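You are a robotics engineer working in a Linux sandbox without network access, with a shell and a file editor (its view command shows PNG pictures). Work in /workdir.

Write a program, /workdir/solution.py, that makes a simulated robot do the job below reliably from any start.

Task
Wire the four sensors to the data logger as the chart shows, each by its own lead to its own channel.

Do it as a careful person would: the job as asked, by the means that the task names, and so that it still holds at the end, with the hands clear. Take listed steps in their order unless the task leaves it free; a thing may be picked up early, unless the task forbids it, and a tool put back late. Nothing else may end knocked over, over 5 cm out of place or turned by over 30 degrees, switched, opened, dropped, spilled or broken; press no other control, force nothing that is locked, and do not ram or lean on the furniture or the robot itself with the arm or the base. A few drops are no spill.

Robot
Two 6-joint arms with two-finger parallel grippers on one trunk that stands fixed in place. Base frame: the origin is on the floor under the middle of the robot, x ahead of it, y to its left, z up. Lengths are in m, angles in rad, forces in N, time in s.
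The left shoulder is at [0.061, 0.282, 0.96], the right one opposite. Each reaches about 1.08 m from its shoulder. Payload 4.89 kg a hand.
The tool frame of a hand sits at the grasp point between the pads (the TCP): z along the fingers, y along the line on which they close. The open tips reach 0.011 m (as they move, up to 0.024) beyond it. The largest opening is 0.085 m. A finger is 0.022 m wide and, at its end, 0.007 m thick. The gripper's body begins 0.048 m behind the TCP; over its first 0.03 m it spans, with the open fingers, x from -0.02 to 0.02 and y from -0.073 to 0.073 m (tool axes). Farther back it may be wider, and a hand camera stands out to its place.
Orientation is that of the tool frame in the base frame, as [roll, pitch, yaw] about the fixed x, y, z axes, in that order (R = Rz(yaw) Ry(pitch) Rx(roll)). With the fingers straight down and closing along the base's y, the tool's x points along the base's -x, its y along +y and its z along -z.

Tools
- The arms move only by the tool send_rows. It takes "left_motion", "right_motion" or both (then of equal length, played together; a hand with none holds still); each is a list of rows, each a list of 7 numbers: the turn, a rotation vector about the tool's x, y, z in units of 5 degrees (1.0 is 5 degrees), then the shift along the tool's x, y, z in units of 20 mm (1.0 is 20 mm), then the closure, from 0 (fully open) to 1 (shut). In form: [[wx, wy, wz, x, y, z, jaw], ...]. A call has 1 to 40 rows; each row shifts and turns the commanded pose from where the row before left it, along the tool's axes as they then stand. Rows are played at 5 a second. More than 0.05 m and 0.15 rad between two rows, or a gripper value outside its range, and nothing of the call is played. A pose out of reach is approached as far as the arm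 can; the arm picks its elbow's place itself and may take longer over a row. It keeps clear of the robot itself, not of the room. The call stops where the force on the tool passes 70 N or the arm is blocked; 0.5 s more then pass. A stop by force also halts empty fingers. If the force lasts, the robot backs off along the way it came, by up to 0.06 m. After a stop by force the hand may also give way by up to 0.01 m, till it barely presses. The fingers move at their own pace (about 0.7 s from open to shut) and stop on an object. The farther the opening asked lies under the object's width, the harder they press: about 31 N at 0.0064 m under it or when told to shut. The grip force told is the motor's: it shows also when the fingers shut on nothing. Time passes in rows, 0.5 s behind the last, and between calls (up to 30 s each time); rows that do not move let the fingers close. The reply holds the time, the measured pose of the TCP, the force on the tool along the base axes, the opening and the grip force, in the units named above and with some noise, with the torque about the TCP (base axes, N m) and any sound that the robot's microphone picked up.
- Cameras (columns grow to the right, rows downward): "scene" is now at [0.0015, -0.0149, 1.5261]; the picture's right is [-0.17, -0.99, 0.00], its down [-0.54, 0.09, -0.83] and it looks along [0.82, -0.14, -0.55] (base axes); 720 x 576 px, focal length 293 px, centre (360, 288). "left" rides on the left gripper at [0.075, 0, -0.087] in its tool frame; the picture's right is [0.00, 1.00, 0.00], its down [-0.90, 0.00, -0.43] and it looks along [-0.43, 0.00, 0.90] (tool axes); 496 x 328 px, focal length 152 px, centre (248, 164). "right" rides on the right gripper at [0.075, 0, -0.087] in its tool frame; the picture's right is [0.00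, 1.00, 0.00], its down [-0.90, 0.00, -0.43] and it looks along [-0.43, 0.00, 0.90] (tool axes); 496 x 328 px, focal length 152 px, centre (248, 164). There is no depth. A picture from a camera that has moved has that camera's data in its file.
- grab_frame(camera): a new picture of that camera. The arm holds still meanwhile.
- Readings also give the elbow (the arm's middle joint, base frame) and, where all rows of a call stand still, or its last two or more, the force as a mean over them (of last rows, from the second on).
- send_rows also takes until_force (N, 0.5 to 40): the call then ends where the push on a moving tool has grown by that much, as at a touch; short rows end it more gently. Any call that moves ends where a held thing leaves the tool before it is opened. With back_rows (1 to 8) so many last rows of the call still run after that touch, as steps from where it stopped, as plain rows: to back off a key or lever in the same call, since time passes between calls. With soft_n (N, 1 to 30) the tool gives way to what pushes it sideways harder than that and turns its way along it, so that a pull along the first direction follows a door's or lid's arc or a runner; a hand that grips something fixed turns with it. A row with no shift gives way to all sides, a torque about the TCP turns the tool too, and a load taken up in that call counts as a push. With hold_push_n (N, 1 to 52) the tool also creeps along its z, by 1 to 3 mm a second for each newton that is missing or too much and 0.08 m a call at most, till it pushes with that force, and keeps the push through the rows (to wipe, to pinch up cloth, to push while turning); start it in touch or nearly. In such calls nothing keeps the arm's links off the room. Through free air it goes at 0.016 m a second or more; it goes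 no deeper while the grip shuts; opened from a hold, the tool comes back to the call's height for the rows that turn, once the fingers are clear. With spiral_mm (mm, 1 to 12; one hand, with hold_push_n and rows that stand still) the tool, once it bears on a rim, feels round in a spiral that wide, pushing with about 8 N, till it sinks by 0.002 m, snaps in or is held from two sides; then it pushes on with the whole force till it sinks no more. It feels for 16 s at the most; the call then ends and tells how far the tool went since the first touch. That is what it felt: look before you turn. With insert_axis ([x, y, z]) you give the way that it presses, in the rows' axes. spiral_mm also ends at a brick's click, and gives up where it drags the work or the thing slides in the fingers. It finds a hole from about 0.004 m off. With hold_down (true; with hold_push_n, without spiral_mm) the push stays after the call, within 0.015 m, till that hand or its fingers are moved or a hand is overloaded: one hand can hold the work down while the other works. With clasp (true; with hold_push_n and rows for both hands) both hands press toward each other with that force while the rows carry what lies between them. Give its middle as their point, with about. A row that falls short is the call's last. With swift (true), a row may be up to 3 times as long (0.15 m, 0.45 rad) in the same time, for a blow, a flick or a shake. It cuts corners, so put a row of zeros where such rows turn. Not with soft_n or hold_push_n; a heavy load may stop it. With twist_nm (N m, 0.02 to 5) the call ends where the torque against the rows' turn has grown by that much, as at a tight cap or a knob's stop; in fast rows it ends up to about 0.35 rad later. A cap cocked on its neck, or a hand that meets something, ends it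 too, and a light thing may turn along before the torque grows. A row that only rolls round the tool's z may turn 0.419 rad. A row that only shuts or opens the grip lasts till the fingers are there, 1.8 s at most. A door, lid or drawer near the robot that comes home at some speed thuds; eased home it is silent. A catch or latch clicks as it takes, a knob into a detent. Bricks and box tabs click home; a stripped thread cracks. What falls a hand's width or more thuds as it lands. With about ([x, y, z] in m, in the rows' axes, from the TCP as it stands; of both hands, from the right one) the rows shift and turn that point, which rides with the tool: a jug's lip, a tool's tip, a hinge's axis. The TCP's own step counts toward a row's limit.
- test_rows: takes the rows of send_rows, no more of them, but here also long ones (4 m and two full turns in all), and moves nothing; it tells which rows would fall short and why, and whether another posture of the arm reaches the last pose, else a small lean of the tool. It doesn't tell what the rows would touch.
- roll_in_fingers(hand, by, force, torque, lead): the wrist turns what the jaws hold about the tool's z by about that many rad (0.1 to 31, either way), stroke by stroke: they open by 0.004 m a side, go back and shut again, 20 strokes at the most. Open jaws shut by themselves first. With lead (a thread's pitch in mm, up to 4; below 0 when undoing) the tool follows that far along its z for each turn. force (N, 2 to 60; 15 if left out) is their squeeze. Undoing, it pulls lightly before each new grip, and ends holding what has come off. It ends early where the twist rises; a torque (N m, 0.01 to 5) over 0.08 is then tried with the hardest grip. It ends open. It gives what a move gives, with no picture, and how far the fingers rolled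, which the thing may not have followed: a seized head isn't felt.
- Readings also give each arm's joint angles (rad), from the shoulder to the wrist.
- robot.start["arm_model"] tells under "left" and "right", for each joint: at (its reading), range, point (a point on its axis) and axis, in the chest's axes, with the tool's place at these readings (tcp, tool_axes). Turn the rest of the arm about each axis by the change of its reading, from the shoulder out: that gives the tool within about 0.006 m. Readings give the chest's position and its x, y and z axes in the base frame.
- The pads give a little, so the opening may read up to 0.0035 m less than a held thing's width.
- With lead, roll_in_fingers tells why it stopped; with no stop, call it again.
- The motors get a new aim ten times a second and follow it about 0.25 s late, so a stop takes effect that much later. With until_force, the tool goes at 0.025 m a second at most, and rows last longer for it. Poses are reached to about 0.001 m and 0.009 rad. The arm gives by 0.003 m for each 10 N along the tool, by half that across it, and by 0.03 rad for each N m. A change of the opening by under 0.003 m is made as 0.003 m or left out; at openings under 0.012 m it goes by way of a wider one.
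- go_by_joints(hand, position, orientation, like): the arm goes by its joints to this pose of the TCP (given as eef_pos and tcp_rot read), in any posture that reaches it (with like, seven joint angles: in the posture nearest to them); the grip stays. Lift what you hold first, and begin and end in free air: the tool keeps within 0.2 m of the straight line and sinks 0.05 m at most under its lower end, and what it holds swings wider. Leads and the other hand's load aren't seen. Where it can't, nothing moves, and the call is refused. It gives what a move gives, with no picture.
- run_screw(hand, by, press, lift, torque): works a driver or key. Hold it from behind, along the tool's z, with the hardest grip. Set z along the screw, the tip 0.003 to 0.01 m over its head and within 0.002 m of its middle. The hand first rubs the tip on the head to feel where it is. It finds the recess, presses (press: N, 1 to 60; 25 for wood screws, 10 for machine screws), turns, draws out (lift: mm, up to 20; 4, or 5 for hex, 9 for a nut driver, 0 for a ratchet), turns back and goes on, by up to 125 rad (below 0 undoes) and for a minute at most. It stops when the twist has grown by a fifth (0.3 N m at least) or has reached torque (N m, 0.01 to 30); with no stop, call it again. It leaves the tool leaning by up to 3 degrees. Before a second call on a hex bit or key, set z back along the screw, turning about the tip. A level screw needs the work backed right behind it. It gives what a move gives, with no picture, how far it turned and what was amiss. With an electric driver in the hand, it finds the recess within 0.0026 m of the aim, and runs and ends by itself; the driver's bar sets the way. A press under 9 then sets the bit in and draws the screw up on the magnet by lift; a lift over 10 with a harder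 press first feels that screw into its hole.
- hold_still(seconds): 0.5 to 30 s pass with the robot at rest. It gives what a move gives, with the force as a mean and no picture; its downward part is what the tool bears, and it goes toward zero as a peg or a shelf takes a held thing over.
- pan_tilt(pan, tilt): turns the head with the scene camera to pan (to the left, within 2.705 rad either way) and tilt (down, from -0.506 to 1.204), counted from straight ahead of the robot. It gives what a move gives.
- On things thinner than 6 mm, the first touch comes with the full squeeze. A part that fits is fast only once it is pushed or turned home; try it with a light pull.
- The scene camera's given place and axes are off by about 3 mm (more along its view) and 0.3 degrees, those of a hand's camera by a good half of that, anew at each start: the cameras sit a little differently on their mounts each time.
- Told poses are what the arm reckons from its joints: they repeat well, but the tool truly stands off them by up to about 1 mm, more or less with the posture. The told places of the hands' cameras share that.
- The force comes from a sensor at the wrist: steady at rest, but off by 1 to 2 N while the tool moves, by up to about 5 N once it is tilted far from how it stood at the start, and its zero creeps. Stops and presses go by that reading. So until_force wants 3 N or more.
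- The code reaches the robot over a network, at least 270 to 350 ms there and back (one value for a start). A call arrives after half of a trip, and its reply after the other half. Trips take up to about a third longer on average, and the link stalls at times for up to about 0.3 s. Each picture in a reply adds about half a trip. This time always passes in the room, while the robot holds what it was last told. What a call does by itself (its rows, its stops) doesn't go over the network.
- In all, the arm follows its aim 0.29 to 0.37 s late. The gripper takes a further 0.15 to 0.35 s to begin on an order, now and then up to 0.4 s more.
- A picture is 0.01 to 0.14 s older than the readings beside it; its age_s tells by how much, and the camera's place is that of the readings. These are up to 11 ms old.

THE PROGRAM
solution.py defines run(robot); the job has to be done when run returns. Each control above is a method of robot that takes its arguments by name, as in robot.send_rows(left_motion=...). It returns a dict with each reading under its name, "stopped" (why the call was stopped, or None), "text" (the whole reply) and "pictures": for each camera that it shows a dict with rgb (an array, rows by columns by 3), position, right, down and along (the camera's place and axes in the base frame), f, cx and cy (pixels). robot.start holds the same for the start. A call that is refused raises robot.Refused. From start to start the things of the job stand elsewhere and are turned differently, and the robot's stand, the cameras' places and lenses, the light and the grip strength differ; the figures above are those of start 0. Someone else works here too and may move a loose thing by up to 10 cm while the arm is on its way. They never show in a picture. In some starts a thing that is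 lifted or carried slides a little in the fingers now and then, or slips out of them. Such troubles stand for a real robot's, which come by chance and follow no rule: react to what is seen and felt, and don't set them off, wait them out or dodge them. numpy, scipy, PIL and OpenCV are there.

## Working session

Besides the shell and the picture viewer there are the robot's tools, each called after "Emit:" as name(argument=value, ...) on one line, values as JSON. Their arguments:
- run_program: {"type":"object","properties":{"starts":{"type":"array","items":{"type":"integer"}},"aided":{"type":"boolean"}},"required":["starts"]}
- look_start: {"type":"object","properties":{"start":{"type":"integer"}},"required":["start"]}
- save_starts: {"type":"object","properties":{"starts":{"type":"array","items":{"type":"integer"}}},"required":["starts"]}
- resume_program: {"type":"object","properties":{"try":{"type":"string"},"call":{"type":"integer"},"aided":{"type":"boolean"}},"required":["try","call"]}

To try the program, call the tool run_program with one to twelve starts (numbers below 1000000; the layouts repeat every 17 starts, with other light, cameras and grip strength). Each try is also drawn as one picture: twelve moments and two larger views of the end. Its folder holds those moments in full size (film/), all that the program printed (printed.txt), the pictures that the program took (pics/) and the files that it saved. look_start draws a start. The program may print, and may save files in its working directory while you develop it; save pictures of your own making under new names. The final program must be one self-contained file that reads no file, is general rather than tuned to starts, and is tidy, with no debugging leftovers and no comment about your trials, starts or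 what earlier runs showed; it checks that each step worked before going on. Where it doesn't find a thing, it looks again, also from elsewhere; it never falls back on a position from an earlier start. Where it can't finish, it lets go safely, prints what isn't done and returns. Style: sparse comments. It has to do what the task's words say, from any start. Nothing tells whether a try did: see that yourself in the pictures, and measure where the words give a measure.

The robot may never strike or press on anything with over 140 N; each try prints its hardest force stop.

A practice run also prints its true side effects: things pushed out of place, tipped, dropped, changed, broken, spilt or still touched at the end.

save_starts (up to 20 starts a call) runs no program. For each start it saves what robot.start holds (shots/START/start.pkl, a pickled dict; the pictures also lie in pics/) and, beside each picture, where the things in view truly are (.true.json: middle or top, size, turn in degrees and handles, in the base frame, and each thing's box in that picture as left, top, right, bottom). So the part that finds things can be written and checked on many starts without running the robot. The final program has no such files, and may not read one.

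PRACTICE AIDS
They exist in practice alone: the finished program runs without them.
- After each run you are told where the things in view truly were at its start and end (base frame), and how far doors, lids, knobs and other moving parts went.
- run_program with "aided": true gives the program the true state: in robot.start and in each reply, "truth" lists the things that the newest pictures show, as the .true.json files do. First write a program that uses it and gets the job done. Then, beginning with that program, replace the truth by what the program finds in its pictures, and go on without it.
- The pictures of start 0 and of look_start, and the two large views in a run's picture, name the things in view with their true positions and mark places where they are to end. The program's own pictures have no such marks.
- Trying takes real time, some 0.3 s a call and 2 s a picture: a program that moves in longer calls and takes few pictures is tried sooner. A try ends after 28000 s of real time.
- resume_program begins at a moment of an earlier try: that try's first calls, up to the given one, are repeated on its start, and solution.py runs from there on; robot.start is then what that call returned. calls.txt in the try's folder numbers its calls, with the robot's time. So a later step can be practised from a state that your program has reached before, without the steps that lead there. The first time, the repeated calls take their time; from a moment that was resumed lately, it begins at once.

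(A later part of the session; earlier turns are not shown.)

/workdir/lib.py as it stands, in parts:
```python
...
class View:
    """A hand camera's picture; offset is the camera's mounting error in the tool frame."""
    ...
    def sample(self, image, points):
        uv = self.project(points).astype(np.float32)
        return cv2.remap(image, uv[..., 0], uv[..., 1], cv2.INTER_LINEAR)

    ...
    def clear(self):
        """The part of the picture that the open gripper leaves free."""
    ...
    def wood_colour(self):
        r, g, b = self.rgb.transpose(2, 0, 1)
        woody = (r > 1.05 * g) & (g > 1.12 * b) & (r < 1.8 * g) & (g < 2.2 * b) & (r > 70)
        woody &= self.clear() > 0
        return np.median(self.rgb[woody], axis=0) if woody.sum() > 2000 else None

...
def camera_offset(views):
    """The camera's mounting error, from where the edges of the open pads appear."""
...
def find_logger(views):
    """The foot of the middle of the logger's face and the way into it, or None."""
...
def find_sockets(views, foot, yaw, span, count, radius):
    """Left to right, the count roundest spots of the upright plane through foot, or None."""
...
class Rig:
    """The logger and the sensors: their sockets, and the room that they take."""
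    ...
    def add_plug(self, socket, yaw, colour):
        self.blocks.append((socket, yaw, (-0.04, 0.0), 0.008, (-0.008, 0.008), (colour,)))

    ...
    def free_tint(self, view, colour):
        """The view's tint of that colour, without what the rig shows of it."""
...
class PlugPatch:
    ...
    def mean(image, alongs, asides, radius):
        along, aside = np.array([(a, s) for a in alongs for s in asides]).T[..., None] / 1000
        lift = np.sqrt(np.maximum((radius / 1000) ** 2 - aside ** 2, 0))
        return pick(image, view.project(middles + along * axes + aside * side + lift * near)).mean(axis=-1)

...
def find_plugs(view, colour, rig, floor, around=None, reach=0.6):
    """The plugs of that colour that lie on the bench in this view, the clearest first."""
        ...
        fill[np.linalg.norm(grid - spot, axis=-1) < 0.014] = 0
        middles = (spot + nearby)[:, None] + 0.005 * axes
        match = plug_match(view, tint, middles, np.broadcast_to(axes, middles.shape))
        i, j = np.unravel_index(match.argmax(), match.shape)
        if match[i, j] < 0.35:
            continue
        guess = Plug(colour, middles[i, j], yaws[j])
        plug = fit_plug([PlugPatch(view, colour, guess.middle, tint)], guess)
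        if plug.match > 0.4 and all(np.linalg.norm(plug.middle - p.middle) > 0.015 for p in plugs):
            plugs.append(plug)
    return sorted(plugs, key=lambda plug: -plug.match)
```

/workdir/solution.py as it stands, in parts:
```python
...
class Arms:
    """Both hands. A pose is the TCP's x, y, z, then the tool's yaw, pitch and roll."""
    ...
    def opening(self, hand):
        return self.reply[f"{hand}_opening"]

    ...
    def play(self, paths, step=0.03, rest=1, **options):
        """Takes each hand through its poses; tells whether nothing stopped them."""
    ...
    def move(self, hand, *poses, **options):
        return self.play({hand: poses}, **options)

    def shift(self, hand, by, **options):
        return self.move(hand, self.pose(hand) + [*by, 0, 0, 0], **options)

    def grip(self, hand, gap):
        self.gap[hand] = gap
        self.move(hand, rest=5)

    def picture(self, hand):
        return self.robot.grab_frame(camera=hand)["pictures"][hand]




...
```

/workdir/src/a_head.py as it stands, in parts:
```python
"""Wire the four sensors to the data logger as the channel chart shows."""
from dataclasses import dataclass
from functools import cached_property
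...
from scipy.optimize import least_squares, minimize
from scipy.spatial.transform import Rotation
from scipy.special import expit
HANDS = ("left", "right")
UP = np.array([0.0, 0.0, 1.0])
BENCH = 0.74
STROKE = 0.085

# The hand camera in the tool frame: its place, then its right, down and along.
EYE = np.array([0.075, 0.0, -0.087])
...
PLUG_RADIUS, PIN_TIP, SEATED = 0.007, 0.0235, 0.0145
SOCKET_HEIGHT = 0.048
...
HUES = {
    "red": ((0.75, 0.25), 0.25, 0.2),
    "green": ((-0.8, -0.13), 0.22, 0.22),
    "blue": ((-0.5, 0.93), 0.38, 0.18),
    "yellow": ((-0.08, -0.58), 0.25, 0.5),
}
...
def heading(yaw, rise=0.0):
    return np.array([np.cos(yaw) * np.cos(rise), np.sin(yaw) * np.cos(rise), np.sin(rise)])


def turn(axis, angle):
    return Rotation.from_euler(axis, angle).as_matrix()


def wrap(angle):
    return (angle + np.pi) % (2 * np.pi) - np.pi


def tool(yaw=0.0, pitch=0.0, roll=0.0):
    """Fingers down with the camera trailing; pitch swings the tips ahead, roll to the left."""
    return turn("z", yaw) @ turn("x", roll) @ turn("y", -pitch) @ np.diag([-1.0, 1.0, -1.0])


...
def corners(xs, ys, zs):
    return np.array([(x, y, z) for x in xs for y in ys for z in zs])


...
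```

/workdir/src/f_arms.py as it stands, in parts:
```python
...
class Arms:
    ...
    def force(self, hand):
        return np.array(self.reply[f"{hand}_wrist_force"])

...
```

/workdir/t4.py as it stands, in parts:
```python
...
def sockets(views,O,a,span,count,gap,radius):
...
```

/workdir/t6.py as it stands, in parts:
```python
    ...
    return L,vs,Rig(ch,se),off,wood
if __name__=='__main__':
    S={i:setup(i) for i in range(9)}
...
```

View /workdir/v/a.png

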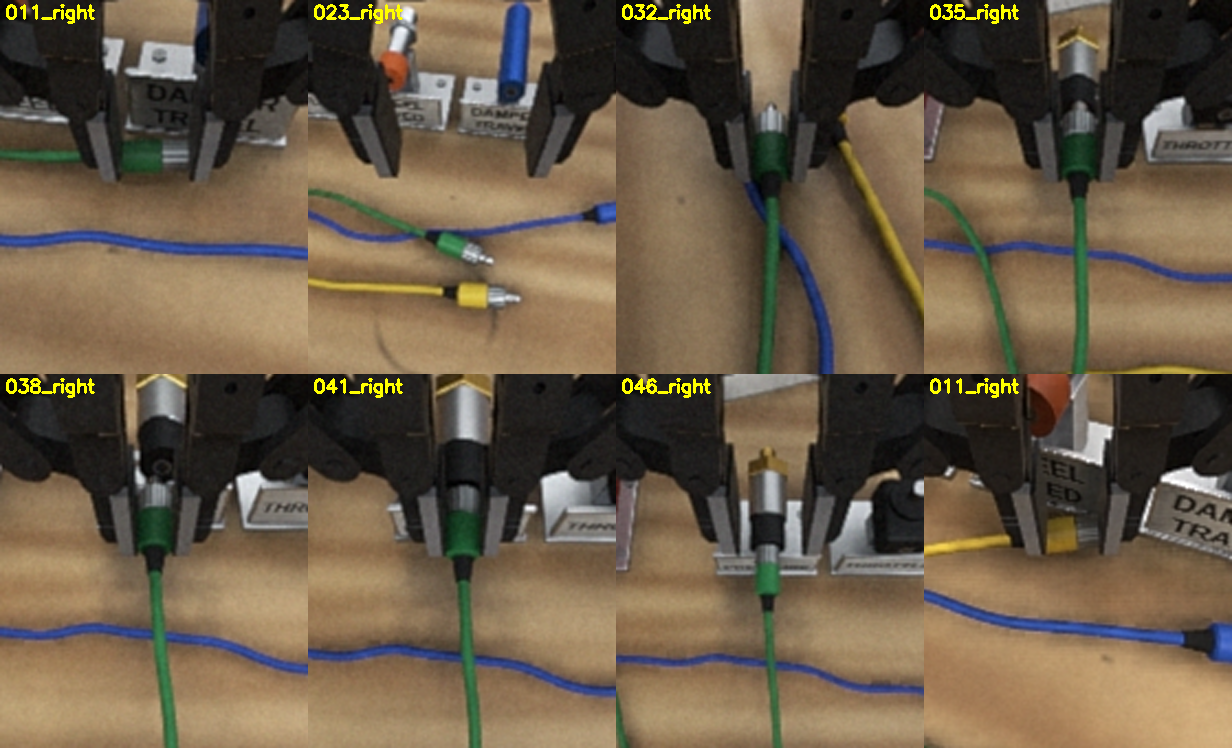

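```bash
cd /workdir; cat > src/e_grasp.py <<'E'
# ---------------------------------------------------------------- grasps

def tip_reach(gap):
    """How far the finger tips reach beyond the TCP."""
    return np.sqrt(0.05715 ** 2 - (gap / 2 - 0.0055) ** 2) - 0.0334


def hull(gap):
    """Points on the outside of the gripper, in the tool frame."""
    heights = np.arange(0, 0.11, 0.005)
    levels = (0, 0.008, 0.035, 0.045, 0.09, 0.1)
    across = np.interp(heights, levels, [*(gap / 2 + np.array([0.007, 0.013, 0.015, 0.031])), 0.066, 0.066])
    deep = np.interp(heights, levels, (0.011, 0.011, 0.012, 0.02, 0.02, 0.038))
    points = [corners(np.linspace(-x, x, 5), np.linspace(-y, y, 13), [tip_reach(gap) - h])
              for h, x, y in zip(heights, deep, across)]
    return np.vstack([*points, EYE + corners(*[(-0.022, 0, 0.022)] * 3)])


@dataclass
class Grasp:
    """A way to take hold: the pads' middle over spot, with the tips that high over the bench."""
    spot: np.ndarray
    yaw: float
    pitch: float
    gap: float
    height: float
    widths: tuple

    def pose(self, floor):
        z = floor + self.height + tip_reach(self.gap) * np.cos(self.pitch) + PAD / 2 * np.sin(self.pitch)
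        x, y, _ = self.spot - heading(self.yaw) * (z - self.spot[2]) * np.tan(self.pitch)
        return np.array([x, y, z, self.yaw, self.pitch, 0.0])

    def hits(self, rig):
        pose = self.pose(BENCH)
        return rig.hits(pose[:3] + hull(self.gap) @ tool(*pose[3:]).T)

    def crowding(self, points, inner=0.0):
        """How many of the points are in the way of the fingers, or between them beyond inner."""
        x, y, z = ((points - self.spot) @ turn("z", self.yaw)).T
        outer = self.gap / 2 + np.interp(z, (0, 0.01), (0.008, 0.014))
        return np.count_nonzero((abs(x) < PAD / 2 + 0.003) & (abs(y) >= inner) & (abs(y) < outer)
                                & (points[:, 2] > BENCH + self.height - 0.003))


def side_grasp(plug):
    """By the sleeve, ready to be plugged in."""
    return Grasp(plug.middle - GRIP_BACK * plug.axis, plug.yaw, PITCH, 0.022, 0.0005, (0.012, 0.0155))


def end_grasps(plug, rig):
    """By the shoulders of sleeve and nut, with the gripper's narrow side to the rig."""
    across = heading(plug.yaw + np.pi / 2)
    across *= np.sign(across @ rig.ahead)
    yaw = np.arctan2(across[1], across[0])
    square = np.clip(wrap(rig.yaw["left"] - yaw), -0.3, 0.3)
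    return [Grasp(plug.middle - back * across, yaw + share * square, 0.0, 0.038, 0.008, (0.024, 0.032))
            for share in (0, 0.5, 1) for back in (0.0, 0.003, 0.006)]


def cord_grasps(plug, cord):
    """By the cord where it lies on the bench, nearest to the plug first."""
    cord = cord[(cord[:, 2] < BENCH + 0.004) & (np.linalg.norm(cord - plug.middle, axis=1) > 0.03)]
    grasps = []
    for point in sorted(cord, key=lambda p: np.linalg.norm(p - plug.middle)):
        near = cord[np.linalg.norm(cord - point, axis=1) < 0.012]
        if len(near) < 12 or any(np.linalg.norm(point - g.spot) < 0.008 for g in grasps):
            continue
        spot = near.mean(axis=0)
        _, spread, (way, *_) = np.linalg.svd(near - spot, full_matrices=False)
        way *= np.sign(way @ (plug.middle - spot))
        if spread[0] > 2 * spread[1]:
            grasps.append(Grasp(spot, np.arctan2(way[1], way[0]), 0.0, 0.014, 0.0, (0.0015, 0.007)))
    return grasps


def lead_points(views, rig, around, reach):
    """Per colour, the points on and over the bench that every view shows in that colour."""
    steps = np.arange(-reach, reach, 0.002)
    heights = BENCH + np.array([0.003, 0.008, 0.014, 0.021, 0.029, 0.038, 0.048])
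    grid = np.stack(np.meshgrid(around[0] + steps, around[1] + steps, heights), axis=-1).reshape(len(steps), -1, 3)
    seen = [view.sample(view.clear(), grid) > 0 for view in views]
    points = {}
    for colour in HUES:
        shown = np.any(seen, axis=0)
        for k, view in enumerate(views):
            tint = rig.free_tint(view, colour)
            tint = cv2.dilate(tint, np.ones((3, 3), np.uint8)) if k else tint
            shown &= (view.sample(tint, grid) > (0.15 if k else 0.4)) | ~seen[k]
        points[colour] = grid[shown]
    return points


E
cat > src/h_job.py <<'E'
# ---------------------------------------------------------------- the job

class Trouble(Exception):
    pass


class Job:
    """The left hand serves the logger and the right hand the sensors; an end is (hand, colour)."""

    def __init__(self, robot):
        self.arms = Arms(robot)
        self.offset = {hand: np.zeros(3) for hand in HANDS}
        self.wood = dict.fromkeys(HANDS)
        self.rig = None
        self.sockets = {}
        self.seated = set()
        self.tries = Counter()

    def view(self, hand):
        return View(self.arms.picture(hand), self.offset[hand], self.wood[hand])

    def views(self, poses):
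        """Takes the hands to these poses and gives their views."""
        if not self.arms.play({hand: [pose] for hand, pose in poses.items()}, rest=2):
            raise Trouble("a hand was stopped on its way")
        return {hand: self.view(hand) for hand in poses}

    def survey(self):
        overview = self.views({"left": [0.72, 0.2, 1.0, 0, 0.26, 0], "right": [0.72, -0.25, 1.0, 0, 0.26, 0]})
        foot, yaw = find_logger(overview.values())
        eyes = {"left": ((0.06, 0.1), (-0.06, 0.1), (0.06, 0.14)), "right": ((-0.42, 0.1), (-0.335, 0.1), (-0.25, 0.1))}
        close = []
        for k in range(3):
            close.append(self.views({hand: camera_pose(foot + turn("z", yaw) @ (-0.13, *eyes[hand][k]), yaw, 0.96)
                                     for hand in HANDS}))
        for hand in HANDS:
            own = [views[hand] for views in (overview, *close)]
            self.wood[hand] = own[0].wood_colour()
            self.offset[hand] = camera_offset(own)
            for view in own:
                view.eye = view.eye + view.R @ self.offset[hand]
        channels = find_sockets([v["left"] for v in close], foot, yaw, (-0.13, 0.13), 5, 0.011)
        sensors = find_sockets([v["right"] for v in close], foot, yaw, (-0.52, -0.14), 4, 0.008)
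        self.rig = Rig(channels, sensors)
        for colour, sensor, channel in (("green", 0, 1), ("yellow", 1, 4), ("blue", 2, 0), ("red", 3, 2)):
            self.sockets["left", colour], self.sockets["right", colour] = channels[channel], sensors[sensor]

    def lookout(self, hand, back=0.19, out=0.0):
        aside = (0.33 + out) * (1 if hand == "left" else -1)
        eye = self.rig.middle - back * self.rig.ahead + aside * self.rig.left + 0.2 * UP
        return camera_pose(eye, self.rig.yaw[hand], 0.17)

    def loose_plugs(self, views):
        """The loose plug for each open end, as far as the views show them."""
        found = {}
        for colour in HUES:
            hands = [hand for hand in HANDS if (hand, colour) not in self.seated]
            if not hands:
                continue
            seen = [p for hand, view in views.items() for p in find_plugs(view, colour, self.rig, self.rig.floor[hand])]
            plugs = []
            for plug in sorted(seen, key=lambda p: -p.match):
                if len(plugs) < len(hands) and all(np.linalg.norm(plug.middle - p.middle) > 0.06 for p in plugs):
                    plugs.append(plug)
            for plug in sorted(plugs, key=lambda p: -abs(self.aside(p.middle))):
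                hand = max(hands, key=lambda h: self.aside(plug.middle) * (1 if h == "left" else -1))
                hands.remove(hand)
                found[hand, colour] = plug
        return found

    def aside(self, point):
        return (point - self.rig.middle) @ self.rig.left

    def next_end(self, plugs):
        """Plugs close to the rig come first, and sockets with other plugs before them last."""
        def cost(end):
            others = [p.middle - self.sockets[end] for other, p in plugs.items() if other != end]
            covered = sum(abs(p @ self.rig.left) < 0.06 and p @ self.rig.ahead > -0.17 for p in others)
            cramped = side_grasp(plugs[end]).hits(self.rig)
            return self.tries[end] - 2 * cramped + 0.6 * covered - plugs[end].middle @ self.rig.ahead
        return min(plugs, key=cost)

    def wire(self):
        for step in range(40):
            views = self.views({hand: self.lookout(hand) for hand in HANDS})
            if len(self.seated) == 8:
                return
            plugs = self.loose_plugs(views)
            note("plugs", {k: (p.middle.round(3), round(p.yaw, 2), round(float(p.match), 2)) for k, p in plugs.items()} if step == 0 else len(plugs))
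            if not plugs:
                raise Trouble("no plug found")
            end = self.next_end(plugs)
            self.tries[end] += 1
            self.connect(end, plugs[end], views[end[0]])

    def hover(self, hand, plug):
        """Looks at the plug from just above, following it if it was moved."""
        for _ in range(3):
            self.arms.move(hand, self.above(hand, side_grasp(plug)), rest=2)
            view = self.view(hand)
            plugs = find_plugs(view, plug.colour, self.rig, self.rig.floor[hand], plug.middle, 0.14)
            if not plugs:
                break
            last, plug = plug, max(plugs, key=lambda p: p.match - np.linalg.norm(p.middle - plug.middle))
            note("hover", plug.middle - last.middle, round(plug.yaw - last.yaw, 2), round(float(plug.match), 2))
            if np.linalg.norm(plug.middle - last.middle) < 0.02 and abs(wrap(plug.yaw - last.yaw)) < 0.4:
                return plug, view
        return None, None

    def above(self, hand, grasp):
        pose = grasp.pose(self.rig.floor[hand])
        natural = 1.0 if hand == "left" else -1.0
        pose[2:4] = self.rig.floor[hand] + TRAVEL, natural + wrap(pose[3] - natural)
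        return pose

    def connect(self, end, plug, wide):
        hand, colour = end
        note("== connect", end, self.tries[end], plug.middle)
        plug, view = self.hover(hand, plug)
        if plug is None:
            return
        leads = lead_points([view, wide], self.rig, plug.middle, 0.2)
        others = np.vstack([points for c, points in leads.items() if c != colour])
        grasp = side_grasp(plug)
        crowding = grasp.crowding(others)
        note("side grasp", grasp.hits(self.rig), crowding, grasp.crowding(leads[colour], 0.012))
        if grasp.hits(self.rig) or (crowding > 3 and self.tries[end] < 4):
            return self.clear_plug(hand, plug, leads[colour], others)
        if self.take(hand, grasp):
            held = tool(*self.arms.pose(hand)[3:]).T @ (plug.middle - self.arms.pose(hand)[:3]) * [1, 0, 1]
            if self.plug_in(end, held):
                self.seated.add(end)
                self.rig.add_plug(self.sockets[end], self.rig.yaw[hand], colour)
        self.let_go(hand)
        if end in self.seated:
            self.check_seat(end)

    def clear_plug(self, hand, plug, own, others):
        """Moves a plug that can't be taken where it lies to a free place."""
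        grasps = end_grasps(plug, self.rig) + cord_grasps(plug, own)
        for grasp in grasps:
            if grasp.crowding(others) <= 3 and not grasp.hits(self.rig):
                break
        else:
            note("no way to clear it")
            return
        way = self.free_way(plug, others)
        note("clear", grasp.gap, grasp.spot - plug.middle, way)
        if self.take(hand, grasp):
            start = self.arms.pose(hand)
            up, over = np.array([0, 0, 0.015, 0, 0, 0]), np.array([*way, 0, 0, 0])
            self.arms.move(hand, start + up, start + up + over, step=0.008, until_force=8)
            self.set_down(hand, start[2])
        self.let_go(hand, grasp.gap)

    def free_way(self, plug, others):
        """A short shift that takes the plug to where it can be taken."""
        tree = cKDTree(others[:, :2])
        ways = [length * heading(yaw) for length in (0.03, 0.045, 0.06, 0.08, 0.1, 0.12)
                for yaw in np.arange(16) * np.pi / 8]

        def worth(way):
            moved = replace(plug, middle=plug.middle + way)
            back = (self.rig.middle - moved.middle) @ self.rig.ahead
            if not 0.085 < back < 0.24 or (way @ plug.axis > 0.02):
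                return -1.0
            return min(tree.query(side_grasp(moved).spot[:2])[0], 0.035) - 0.1 * np.linalg.norm(way)
        return max(ways, key=worth)

    def take(self, hand, grasp):
        """Lowers the fingers until they touch, and shuts them; tells whether they hold the right width."""
        arms, low = self.arms, grasp.pose(self.rig.floor[hand])
        high = self.above(hand, grasp)
        low[3] = high[3]
        arms.gap[hand] = grasp.gap
        arms.move(hand, high, rest=4)
        if not arms.move(hand, low + [0, 0, 0.014, 0, 0, 0], until_force=6, rest=0):
            rep(arms, hand, "blocked")
            return False
        touched = not arms.move(hand, low - [0, 0, 0.001, 0, 0, 0], step=0.0015, until_force=3.5, rest=2)
        rep(arms, hand, f"down {arms.pose(hand)[2] - low[2]:.4f}")
        if arms.pose(hand)[2] > low[2] + 0.007:
            return False
        if grasp.height < 0.002:
            arms.shift(hand, 0.0008 * UP, rest=0)
        arms.grip(hand, 0.0)
        rep(arms, hand, "grip")
        return grasp.widths[0] < arms.opening(hand) < grasp.widths[1]

    def set_down(self, hand, height):
        pose = self.arms.pose(hand)
        pose[2] = height + 0.001
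        self.arms.move(hand, pose, until_force=4, step=0.004)

    def let_go(self, hand, gap=0.022):
        self.arms.grip(hand, gap)
        pose = self.arms.pose(hand)
        pose[2] = max(pose[2], self.rig.floor[hand] + TRAVEL)
        self.arms.move(hand, pose, step=0.015, rest=0)
        self.arms.gap[hand] = STROKE

    def plug_in(self, end, held):
        arms, hand = self.arms, end[0]
        socket, yaw = self.sockets[end], self.rig.yaw[hand]
        ahead, R = heading(yaw), tool(yaw, PITCH)

        def pose(back, up=0.0):
            return np.array([*(socket - back * ahead + up * UP - R @ held), yaw, PITCH, 0.0])

        start, stage = arms.pose(hand), pose(0.09, 0.02)
        lifted = np.array([*start[:2], stage[2], *start[3:]])
        backed = lifted - [*max((lifted - stage)[:3] @ ahead, 0) * ahead, 0, 0, 0]
        arms.move(hand, lifted, backed, stage, step=0.012, rest=2)
        rep(arms, hand, "stage")
        view = self.view(hand)
        truth(arms, hand, end[1], held)
        if arms.opening(hand) < 0.012:
            return False
        arms.move(hand, pose(0.045), pose(PIN_TIP + 0.005), step=0.01, rest=2)
        arms.move(hand, pose(PIN_TIP + 0.004), rest=2)
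        arms.move(hand, rest=2, hold_push_n=10, spiral_mm=5, insert_axis=[*map(float, R.T @ ahead)])
        rep(arms, hand, f"spiral {(arms.pose(hand) - pose(SEATED))[:5]}")
        snapped = "snap" in arms.reply["text"]
        start = arms.pose(hand)[:3]
        short = (pose(SEATED)[:3] - start) @ ahead
        pushed = 0.0
        if short < 0.008:
            for more in (short + 0.006, 0.003, 0.003, 0.002):
                if snapped:
                    break
                arms.shift(hand, more * ahead, step=0.002, rest=2)
                pushed += more
                rep(arms, hand, f"push {(arms.pose(hand) - pose(SEATED))[:5]}")
                snapped = "snap" in arms.reply["text"]
            arms.shift(hand, ((arms.pose(hand)[:3] - start) @ ahead - pushed) * ahead, step=0.003, rest=2)
            rep(arms, hand, f"eased {(arms.pose(hand) - pose(SEATED))[:5]}")
        if not snapped:
            arms.move(hand, pose(0.05), pose(0.11), step=0.01)
            self.set_down(hand, pose(0.11, PLUG_RADIUS - SOCKET_HEIGHT)[2])
        return snapped

    def check_seat(self, end):
        self.arms.move(end[0], rest=5)
        view = self.view(end[0])


def camera_pose(eye, yaw, pitch):
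    return np.array([*(eye - tool(yaw, pitch) @ EYE), yaw, pitch, 0.0])


def run(robot):
    job = Job(robot)
    try:
        job.survey()
        job.wire()
    except Trouble as trouble:
        print("Stopped:", trouble)
    print("seated", len(job.seated), dict(job.tries))
E
python3 - <<'E'
s=open('/workdir/src/a_head.py').read()
s=s.replace("STROKE = 0.085\n","STROKE, PAD = 0.085, 0.022\nTRAVEL = 0.115\nPITCH = 0.21\nGRIP_BACK = 0.006\n")
s=s.replace("from dataclasses import dataclass","from collections import Counter\nfrom dataclasses import dataclass, replace")
s=s.replace("from scipy.spatial.transform","from scipy.spatial import cKDTree\nfrom scipy.spatial.transform")
open('/workdir/src/a_head.py','w').write(s)
s=open('/workdir/src/d_plug.py').read()
s=s.replace("plug.match > 0.4 and","plug.match > 0.6 and")
open('/workdir/src/d_plug.py','w').write(s)
E
cat > dev.py <<'E'


# ---- development hooks
import sys as _sys, pickle as _pickle, builtins as _b
np.set_printoptions(suppress=True, linewidth=250, precision=4)
_LOG=[]; _OUT=open('log.txt','w'); _N=[0]
def note(*a): print(f'[{_N[0]}]',*a,file=_OUT,flush=True)
def rep(a, h, tag=''):
    r=a.reply
    extra=[l[:70] for l in r['text'].split('\n') if not l.startswith(('time','left_','right_','chest','head','left j','right j'))]
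    note(f"  {tag} t={r['time']} p={a.pose(h)[:3]} F={r[h+'_wrist_force']} w={r[h+'_opening']} g={r[h+'_finger_force']}",*extra)
def _things(x):
    t=x.get('truth',[])
    return t['things'] if isinstance(t,dict) else t
def truth(a,h,colour,held):
    ts=[t for t in _LOG[-1]['truth'] if t['name']==colour+' plug']
    p=a.pose(h); at=p[:3]+tool(*p[3:])@held
    if ts:
        t=min(ts,key=lambda t:np.linalg.norm(np.array(t['centre'])-at))
        note('   truth - held', ((np.array(t['centre'])-at)*1e3).round(1), t.get('tilt'))
class _Proxy:
    def __init__(s,r): s.r=r; s.start=r.start; s.Refused=r.Refused
    def __getattr__(s,name):
        def call(**k):
            x=getattr(s.r,name)(**k); _N[0]+=1
            if name=='grab_frame':
                f=_sys._getframe(1); tags=[]; job=None
                while f: 
                    tags.append(f.f_code.co_name)
                    if isinstance(f.f_locals.get('self'),Job):
                        job=f.f_locals['self']; s.job=job
                        if 'end' in f.f_locals and not hasattr(s,'end'): s.end=f.f_locals['end']
                    f=f.f_back
                _LOG.append(dict(n=_N[0],hand=k['camera'],tags=tags[:7],truth=_things(x),end=s.__dict__.pop('end',None),seated=set(job.seated) if job else None,pic={a:b for a,b in x['pictures'][k['camera']].items() if a!='rgb'}))
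            else:
                odd=[l for l in x['text'].split('\n') if l.startswith('heard') and 'snap' not in l or 'reach' in l or (l.startswith('stopped') and 'as was asked' not in l and 'it sank' not in l)]
                if odd: note('  !!',*odd)
            return x
        return call
    def __hasattr__(s,n): return n in s.__dict__
_run=run
def run(robot):
    p=_Proxy(robot)
    try: _run(p)
    finally:
        j=p.__dict__.get('job')
        if j and j.rig: _pickle.dump(dict(log=_LOG,offset=j.offset,wood=j.wood,rows=j.rig.sockets,sockets=j.sockets),open('log.pkl','wb'))
E
sed -i "s/not hasattr(s,'end')/'end' not in s.__dict__/; /__hasattr__/d" dev.py
cat > mk.sh <<'E'
#!/bin/bash
cd /workdir; cat src/[a-h]_*.py > lib.py; cat lib.py dev.py > solution.py; python3 -m py_compile solution.py
E
chmod +x mk.sh; ./mk.sh
```

```text
(no output)
```

Emit:
run_program(starts=[4], aided=true)

```text
start 4: the program ran to its end; ended at 447 s after 165 calls; force stops 0; side effects: none; picture: runs/008_start4/film.png
truly, at the start (base frame, m): green lead middle [0.743, 0.039, 0.743]; green plug middle [0.761, 0.356, 0.747], turned -2.0 degrees; green plug middle [0.644, -0.248, 0.747], turned 156.0 degrees; yellow lead middle [0.702, -0.056, 0.744]; yellow plug middle [0.697, 0.264, 0.747], turned -171.0 degrees; yellow plug middle [0.715, -0.375, 0.747], turned -2.0 degrees; blue lead middle [0.803, 0.075, 0.743]; blue plug middle [0.828, 0.395, 0.747], turned -4.0 degrees; blue plug middle [0.778, -0.245, 0.747], turned 172.0 degrees; red lead middle [0.637, 0.007, 0.743]; red plug middle [0.651, 0.327, 0.747], turned 0.0 degrees; red plug middle [0.627, -0.314, 0.747], turned -176.0 degrees
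truly, at the end (base frame, m): green lead middle [0.744, 0.04, 0.758]; green plug middle [0.836, 0.194, 0.788], turned -82.0 degrees; green plug middle [0.836, -0.055, 0.788], turned -89.0 degrees; yellow lead middle [0.687, -0.053, 0.764]; yellow plug middle [0.834, 0.077, 0.788], turned 90.0 degrees; yellow plug middle [0.835, -0.138, 0.788], turned 90.0 degrees; blue lead middle [0.732, 0.023, 0.762]; blue plug middle [0.834, 0.233, 0.788], turned -92.0 degrees; blue plug middle [0.835, -0.219, 0.788], turned 124.0 degrees; red lead middle [0.618, 0.152, 0.634]; red plug middle [0.835, 0.154, 0.787], turned -91.0 degrees
Stopped: no plug found
seated 7 {('right', 'blue'): 1, ('left', 'green'): 1, ('right', 'yellow'): 1, ('left', 'yellow'): 1, ('left', 'blue'): 1, ('left', 'red'): 1, ('right', 'green'): 1}
```

```bash
cd /workdir; cut -c1-200 runs/008_start4/log.txt | head -48; echo ...; grep -E "connect|spiral|truth|!!|side gr|clear" runs/008_start4/log.txt | tail -24 | cut -c1-170
```

```text
[15] plugs {('left', 'red'): (array([0.65 , 0.327, 0.747]), np.float64(1.53), 0.98), ('right', 'red'): (array([ 0.625, -0.315,  0.746]), np.float64(-1.5), 1.0), ('left', 'green'): (array([0.76 , 0.356
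[15] == connect ('right', 'blue') 1 [ 0.7767 -0.2453  0.7461]
[17] hover [0.0003 0.0011 0.    ] 0.01 0.98
[17] side grasp False 0 0
[20]   down 0.0008 t=40.1 p=[ 0.7775 -0.2344  0.7657] F=[0.4, -0.9, -0.1] w=0.0219 g=0.0 stopped in row 11 (right hand): the force on the tool changed by as mu
[22]   grip t=43.7 p=[ 0.7773 -0.2343  0.7669] F=[0.5, -0.6, -0.5] w=0.014 g=38.2
[24]   stage t=54.9 p=[ 0.7488 -0.2191  0.8281] F=[0.2, -0.3, -1.3] w=0.014 g=38.0
[25]    truth - held [0.4 0.2 0.7] 90
[28]   spiral [-0.0005 -0.001   0.003   0.0003 -0.0358] t=78.0 p=[ 0.8237 -0.2206  0.811 ] F=[-6.8, 2.0, 0.7] w=0.014 g=37.9 the right tool went since the first touch: [0.0048, -0.0013, 0.0026]
[29]   push [ 0.0029 -0.0008  0.0026 -0.0021 -0.0498] t=80.2 p=[ 0.8271 -0.2204  0.8106] F=[-19.3, 1.3, 1.0] w=0.014 g=37.2 heard: snap
[30]   eased [ 0.0028 -0.0009  0.0025  0.0003 -0.0417] t=81.9 p=[ 0.827  -0.2205  0.8105] F=[-9.9, 2.9, 0.1] w=0.014 g=37.6
[37] plugs 7
[37] == connect ('left', 'green') 1 [0.7599 0.3558 0.747 ]
[39] hover [ 0.    -0.001  0.   ] 0.0 0.98
[39] side grasp False 0 0
[42]   down 0.0010 t=108.5 p=[0.7589 0.3451 0.7668] F=[0.1, -0.7, 1.4] w=0.0224 g=0.0 stopped in row 11 (left hand): the force on the tool changed by as muc
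[44]   grip t=112.2 p=[0.759  0.3452 0.7676] F=[0.1, -0.5, 0.7] w=0.014 g=37.7
[46]   stage t=122.3 p=[0.749  0.1941 0.8282] F=[-1.1, -0.4, -0.9] w=0.014 g=37.7
[47]    truth - held [0.3 1.  0.4] 90
[50]   spiral [-0.0023  0.0001 -0.0001  0.0113 -0.0237] t=137.4 p=[0.8217 0.1937 0.8084] F=[-1.0, 0.5, -0.2] w=0.014 g=38.2 the left tool went since the first touch: [0.0026, 0.0, -0.0003] stopped in 
[51]   push [ 0.0014 -0.0003  0.0003  0.012  -0.0347] t=139.8 p=[0.8254 0.1933 0.8088] F=[-15.3, 2.0, 2.3] w=0.014 g=37.6
[52]   push [ 0.0028 -0.0003  0.0002  0.0104 -0.0408] t=141.5 p=[0.8268 0.1933 0.8087] F=[-20.1, 3.2, 3.2] w=0.014 g=37.8 heard: snap
[53]   eased [ 0.0025 -0.0001 -0.0003  0.0092 -0.0227] t=143.5 p=[0.8265 0.1935 0.8082] F=[-1.4, -0.4, 1.5] w=0.014 g=37.7
[60] plugs 6
[60] == connect ('right', 'yellow') 1 [ 0.7138 -0.3754  0.7461]
[62] hover [-0.0002  0.001   0.    ] -0.01 0.98
[62] side grasp False 0 0
[65]   down 0.0010 t=169.1 p=[ 0.7123 -0.3646  0.7659] F=[0.1, -0.6, -0.5] w=0.0216 g=0.0 stopped in row 11 (right hand): the force on the tool changed by as mu
[67]   grip t=172.5 p=[ 0.7124 -0.3645  0.7669] F=[0.1, -0.8, -1.5] w=0.014 g=38.2
[68]   stage t=181.3 p=[ 0.7481 -0.1376  0.8273] F=[-0.3, -0.9, -1.9] w=0.014 g=37.2
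[69]    truth - held [ 0.8 -0.4  0.4] 92
[72]   spiral [ 0.0003 -0.0002  0.0007  0.0033 -0.0249] t=195.0 p=[ 0.8247 -0.1377  0.8084] F=[0.0, 0.1, -1.0] w=0.0135 g=37.8 the right tool went since the first touch: [0.0061, -0.0007, 0.0005] hear
[73]   eased [ 0.0003 -0.0002  0.0007  0.0033 -0.0249] t=196.5 p=[ 0.8247 -0.1377  0.8084] F=[0.7, 0.3, -1.5] w=0.0135 g=37.2
[80] plugs 5
[80] == connect ('left', 'yellow') 1 [0.6891 0.2853 0.747 ]
[82] hover [ 0.0006 -0.0007  0.    ] 0.01 1.0
[82] side grasp False 0 0
[85]   down 0.0006 t=224.5 p=[0.6903 0.2747 0.7664] F=[-0.3, 0.2, 3.4] w=0.0219 g=0.0
[87]   grip t=228.0 p=[0.6904 0.2743 0.7667] F=[0.2, 0.3, 3.3] w=0.0135 g=37.4
[89]   stage t=238.7 p=[0.7469 0.078  0.8281] F=[-0.5, -0.1, -0.5] w=0.014 g=38.1
[90]    truth - held [ 0.8  1.  -0.4] 90
[93]   spiral [ 0.0009 -0.0002  0.0002  0.     -0.0319] t=254.0 p=[0.8237 0.0763 0.808 ] F=[-1.7, -0.6, -0.1] w=0.0135 g=38.0 the left tool went since the first touch: [0.0051, 0.0003, 0.0005] heard: 
[94]   eased [ 0.0009 -0.0002  0.0001  0.     -0.0319] t=255.6 p=[0.8237 0.0763 0.8079] F=[-1.0, -0.4, -0.5] w=0.0135 g=37.9
[101] plugs 4
[101] == connect ('left', 'blue') 1 [0.8202 0.3307 0.747 ]
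[103] hover [-0.0002 -0.0004  0.    ] -0.01 0.99
[103] side grasp False 0 0
[106]   down 0.0009 t=281.6 p=[0.8172 0.3207 0.7667] F=[-0.1, 0.3, 0.9] w=0.0219 g=0.1 stopped in row 12 (left hand): the force on the tool changed by as muc
...
[39] side grasp False 0 0
[47]    truth - held [0.3 1.  0.4] 90
[50]   spiral [-0.0023  0.0001 -0.0001  0.0113 -0.0237] t=137.4 p=[0.8217 0.1937 0.8084] F=[-1.0, 0.5, -0.2] w=0.014 g=38.2 the left tool went since the first touch: [0.0
[60] == connect ('right', 'yellow') 1 [ 0.7138 -0.3754  0.7461]
[62] side grasp False 0 0
[69]    truth - held [ 0.8 -0.4  0.4] 92
[72]   spiral [ 0.0003 -0.0002  0.0007  0.0033 -0.0249] t=195.0 p=[ 0.8247 -0.1377  0.8084] F=[0.0, 0.1, -1.0] w=0.0135 g=37.8 the right tool went since the first touch: 
[80] == connect ('left', 'yellow') 1 [0.6891 0.2853 0.747 ]
[82] side grasp False 0 0
[90]    truth - held [ 0.8  1.  -0.4] 90
[93]   spiral [ 0.0009 -0.0002  0.0002  0.     -0.0319] t=254.0 p=[0.8237 0.0763 0.808 ] F=[-1.7, -0.6, -0.1] w=0.0135 g=38.0 the left tool went since the first touch: [0
[101] == connect ('left', 'blue') 1 [0.8202 0.3307 0.747 ]
[103] side grasp False 0 0
[111]    truth - held [0.2 0.6 0.4] 90
[114]   spiral [ 0.002   0.0002  0.0009 -0.0016 -0.0368] t=317.8 p=[0.8259 0.2329 0.8094] F=[-0.5, -0.8, -0.2] w=0.014 g=37.6 the left tool went since the first touch: [0
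[122] == connect ('left', 'red') 1 [0.6352 0.3183 0.747 ]
[124] side grasp False 0 0
[130]   !! heard: thud
[131]    truth - held [-0.1  0.8 -0.4] 90
[134]   spiral [-0.0026 -0.0002 -0.0013  0.0087 -0.0198] t=371.8 p=[0.8208 0.1543 0.8074] F=[-1.2, 0.2, 0.1] w=0.014 g=37.3 the left tool went since the first touch: [0.0
[143] == connect ('right', 'green') 1 [ 0.6235 -0.2499  0.7461]
[145] side grasp False 0 0
[153]    truth - held [-0.5 -0.2  1.1] 88
[156]   spiral [-0.001   0.0001  0.0003  0.0109 -0.02  ] t=430.7 p=[ 0.8233 -0.0553  0.808 ] F=[0.9, 1.2, -1.8] w=0.0135 g=37.8 the right tool went since the first touch:
```

View /workdir/runs/008_start4/film.png

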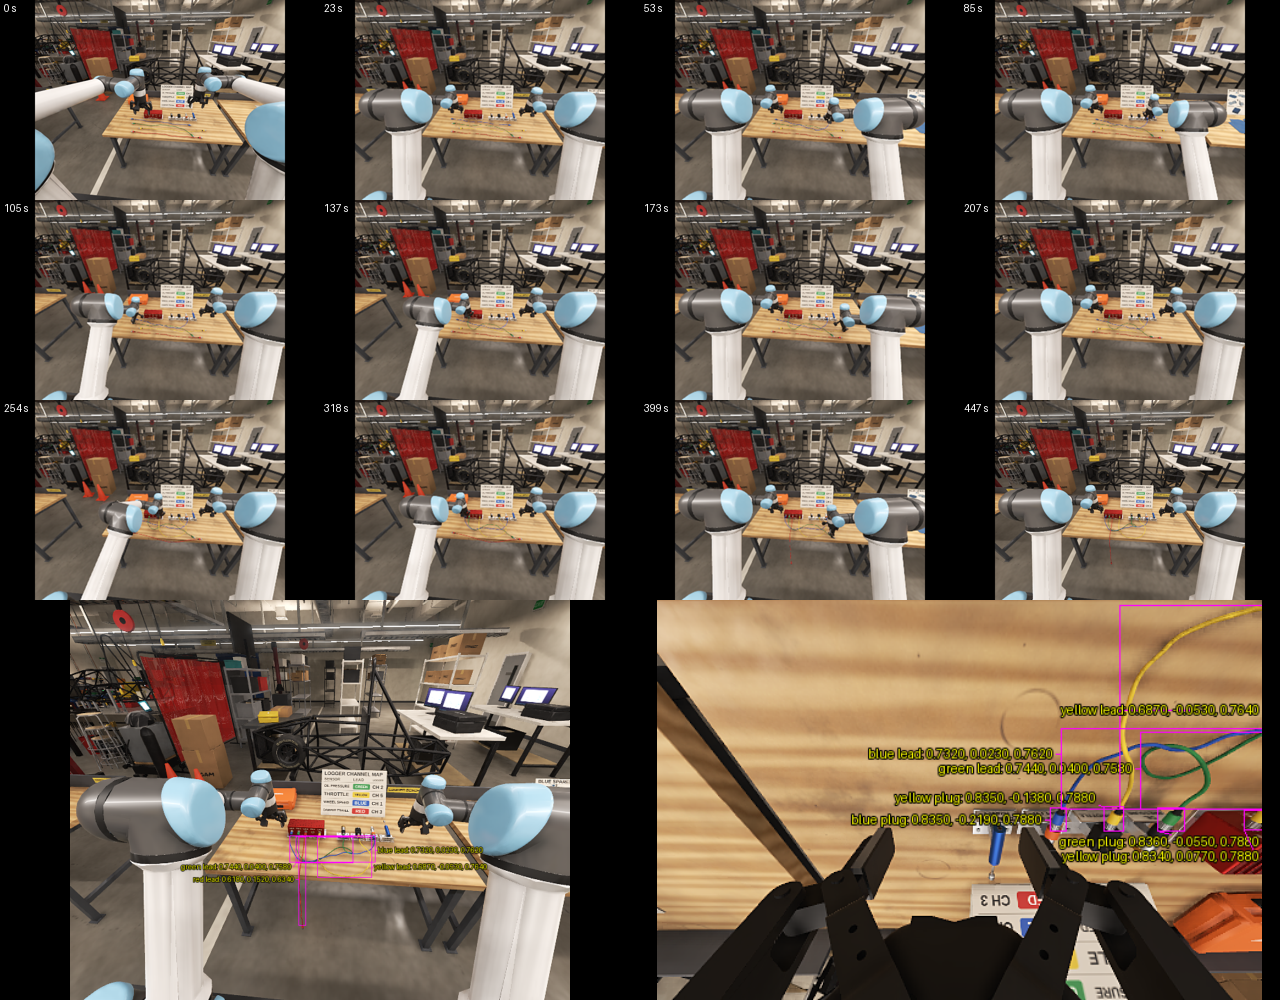

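```bash
cd /workdir; cat > seq.py <<'E'
# top-down sequence of the lookout views of a run: seq.py run [first last] 
from lib import *
import pickle,sys,glob,json
def load(run):
    D=pickle.load(open(f'runs/{run}/log.pkl','rb'))
    return D
def view(run,D,e):
    pic=dict(e['pic']); pic['rgb']=cv2.imread(f"runs/{run}/pics/{e['n']:03d}_{e['hand']}.png")[...,::-1]
    return View(pic,D['offset'][e['hand']],D['wood'][e['hand']])
if __name__=='__main__':
    run=sys.argv[1]; D=load(run); rig=Rig(D['rows']['left'],D['rows']['right'])
    L=[e for e in D['log'] if 'views' in e['tags'] and 'wire' in e['tags']]
    pairs=[(a,b) for a,b in zip(L,L[1:]) if a['hand']=='left' and b['hand']=='right' and b['n']==a['n']+1]
    if len(sys.argv)>2: pairs=[p for p in pairs if int(sys.argv[2])<=p[0]['n']<=int(sys.argv[3])]
    m=rig.middle; res=0.0018
    X,Y=np.meshgrid(np.arange(m[0]+0.05,m[0]-0.33,-res),np.arange(m[1]+0.52,m[1]-0.52,-res),indexing='ij')
    P=np.stack([X,Y,np.full_like(X,0.743)],-1); ims=[]
    for a,b in pairs:
        va,vb=view(run,D,a),view(run,D,b)
        im=np.where((Y>m[1])[...,None],va.sample(va.rgb,P),vb.sample(vb.rgb,P)).astype(np.uint8)[...,::-1].copy()
        cv2.putText(im,str(a['n']),(5,20),0,0.7,(0,255,255),2); ims.append(im)
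    if len(ims)%2: ims.append(ims[0]*0)
    cv2.imwrite('v/seq.png',np.vstack([np.hstack(ims[k:k+2]) for k in range(0,len(ims),2)]))
E
mv seq.py sq.py; python3 sq.py 008_start4
```

```text
[ WARN:0@0.295] global loadsave.cpp:275 findDecoder imread_('runs/008_start4/pics/014_left.png'): can't open/read file: check file path/integrity
Traceback (most recent call last):
  File "/workdir/sq.py", line 19, in <module>
    va,vb=view(run,D,a),view(run,D,b)
          ~~~~^^^^^^^^^
  File "/workdir/sq.py", line 8, in view
    pic=dict(e['pic']); pic['rgb']=cv2.imread(f"runs/{run}/pics/{e['n']:03d}_{e['hand']}.png")[...,::-1]
                                   ~~~~~~~~~~~~~~~~~~~~~~~~~~~~~~~~~~~~~~~~~~~~~~~~~~~~~~~~~~~^^^^^^^^^^
TypeError: 'NoneType' object is not subscriptable
```

View /workdir/v/seq.png

```text
The path /workdir/v/seq.png does not exist. Please provide a valid path.
```

```bash
cd /workdir; ls runs/008_start4/pics/*.png | head -20 | xargs -n1 basename | tr '\n' ' '; head -20 runs/008_start4/calls.txt | cut -c1-100; python3 -c "
from sq import *
print([(e['n'],e['hand']) for e in load('008_start4')['log']][:16])"
```

```text
000_left.png 000_right.png 000_scene.png 002_left.png 003_right.png 006_left.png 007_right.png 009_left.png 010_right.png 013_left.png 014_right.png 017_left.png 018_right.png 021_right.png 032_right.png 044_right.png 047_left.png 048_right.png 051_left.png 062_left.png 1 2.6 s send_rows
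2 2.9 s grab_frame
3 3.4 s grab_frame
4 6.4 s send_rows
5 6.7 s grab_frame
6 7.2 s grab_frame
7 9.7 s send_rows
8 10.1 s grab_frame
9 10.5 s grab_frame
10 13.1 s send_rows
11 13.4 s grab_frame
12 13.9 s grab_frame
13 22.8 s send_rows
14 23.1 s grab_frame
15 23.6 s grab_frame
16 29.7 s send_rows
17 30.1 s grab_frame
18 33.0 s send_rows
19 37.0 s send_rows
20 40.1 s send_rows
[(2, 'left'), (3, 'right'), (5, 'left'), (6, 'right'), (8, 'left'), (9, 'right'), (11, 'left'), (12, 'right'), (14, 'left'), (15, 'right'), (17, 'right'), (25, 'right'), (34, 'right'), (36, 'left'), (37, 'right'), (39, 'left')]
```

```bash
cd /workdir; python3 - <<'E'
s=open('sq.py').read()
s=s.replace("    return D\n","    fs=sorted((f for f in glob.glob(f'runs/{run}/pics/[0-9]*.png') if '/000_' not in f),key=lambda f:int(f.split('/')[-1].split('_')[0]))\n    for e,f in zip(D['log'],fs[-len(D['log']):]): e['file']=f\n    return D\n")
s=s.replace("""f"runs/{run}/pics/{e['n']:03d}_{e['hand']}.png\"""","e['file']")
open('sq.py','w').write(s)
E
python3 sq.py 008_start4
```

```text
(no output)
```

View /workdir/v/seq.png

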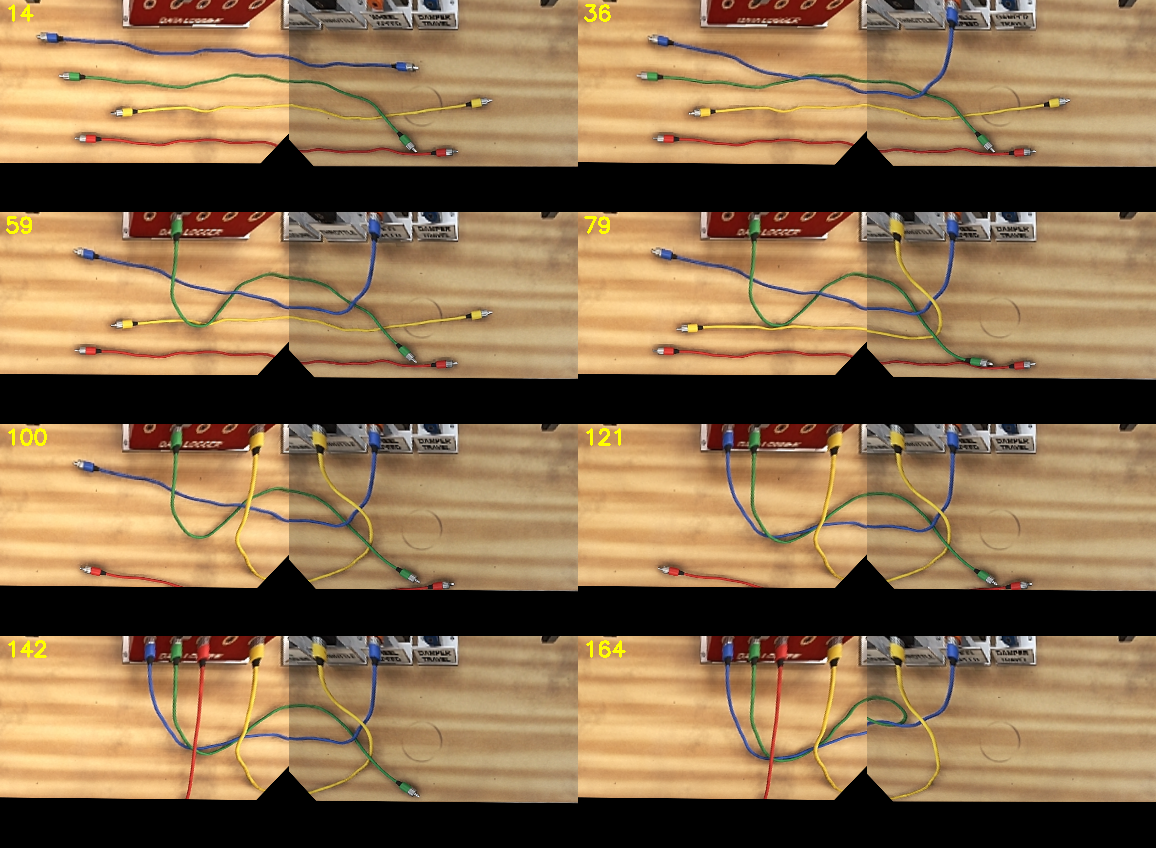

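```bash
cd /workdir; python3 - <<'E'
s=open('src/h_job.py').read()
s=s.replace('''    def lookout(self, hand, back=0.19, out=0.0):
        aside = (0.33 + out) * (1 if hand == "left" else -1)
        eye = self.rig.middle - back * self.rig.ahead + aside * self.rig.left + 0.2 * UP
''','''    def lookout(self, hand, back=0.25, out=0.0):
        aside = (0.32 + out) * (1 if hand == "left" else -1)
        eye = self.rig.middle - back * self.rig.ahead + aside * self.rig.left + 0.25 * UP
''')
s=s.replace('''        """Plugs close to the rig come first, and sockets with other plugs before them last."""
''','''        """Cramped plugs first. A lead is not laid over loose plugs, nor looped behind a loose lead,
        which the loop would push off the bench."""
        back = {end: (self.rig.middle - plug.middle) @ self.rig.ahead for end, plug in plugs.items()}

''')
s=s.replace('''            return self.tries[end] - 2 * cramped + 0.6 * covered - plugs[end].middle @ self.rig.ahead
''','''            second = any(colour == end[1] for _, colour in self.seated)
            outer = any(back[other] > max(back[end], 0.15) for other in plugs if other[1] != end[1])
            return self.tries[end] - 2 * cramped + 0.6 * covered + 0.7 * (second and outer) - back[end]
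''')
s=s.replace('''        start, stage = arms.pose(hand), pose(0.09, 0.02)
        lifted = np.array([*start[:2], stage[2], *start[3:]])
        backed = lifted - [*max((lifted - stage)[:3] @ ahead, 0) * ahead, 0, 0, 0]
        arms.move(hand, lifted, backed, stage, step=0.012, rest=2)
''','''        lifted, over = arms.pose(hand), pose(0.055)
        lifted[2] = over[2] = self.rig.floor[hand] + TRAVEL
        arms.move(hand, lifted, over, pose(0.055), step=0.014, rest=2)
''')
s=s.replace("arms.move(hand, pose(0.045), pose(PIN_TIP + 0.005), step=0.01, rest=2)","arms.move(hand, pose(PIN_TIP + 0.005), step=0.01, rest=2)")
s=s.replace('''            arms.shift(hand, ((arms.pose(hand)[:3] - start) @ ahead - pushed) * ahead, step=0.003, rest=2)
''','''            arms.shift(hand, arms.force(hand) @ ahead / 4000 * ahead, step=0.003, rest=2)
''').replace("        pushed = 0.0\n","").replace("                pushed += more\n","")
open('src/h_job.py','w').write(s)
s=open('src/e_grasp.py').read()
s=s.replace("PITCH, 0.022, 0.0005,","PITCH, 0.022, 0.001,")
open('src/e_grasp.py','w').write(s)
E
./mk.sh
```

```text
(no output)
```

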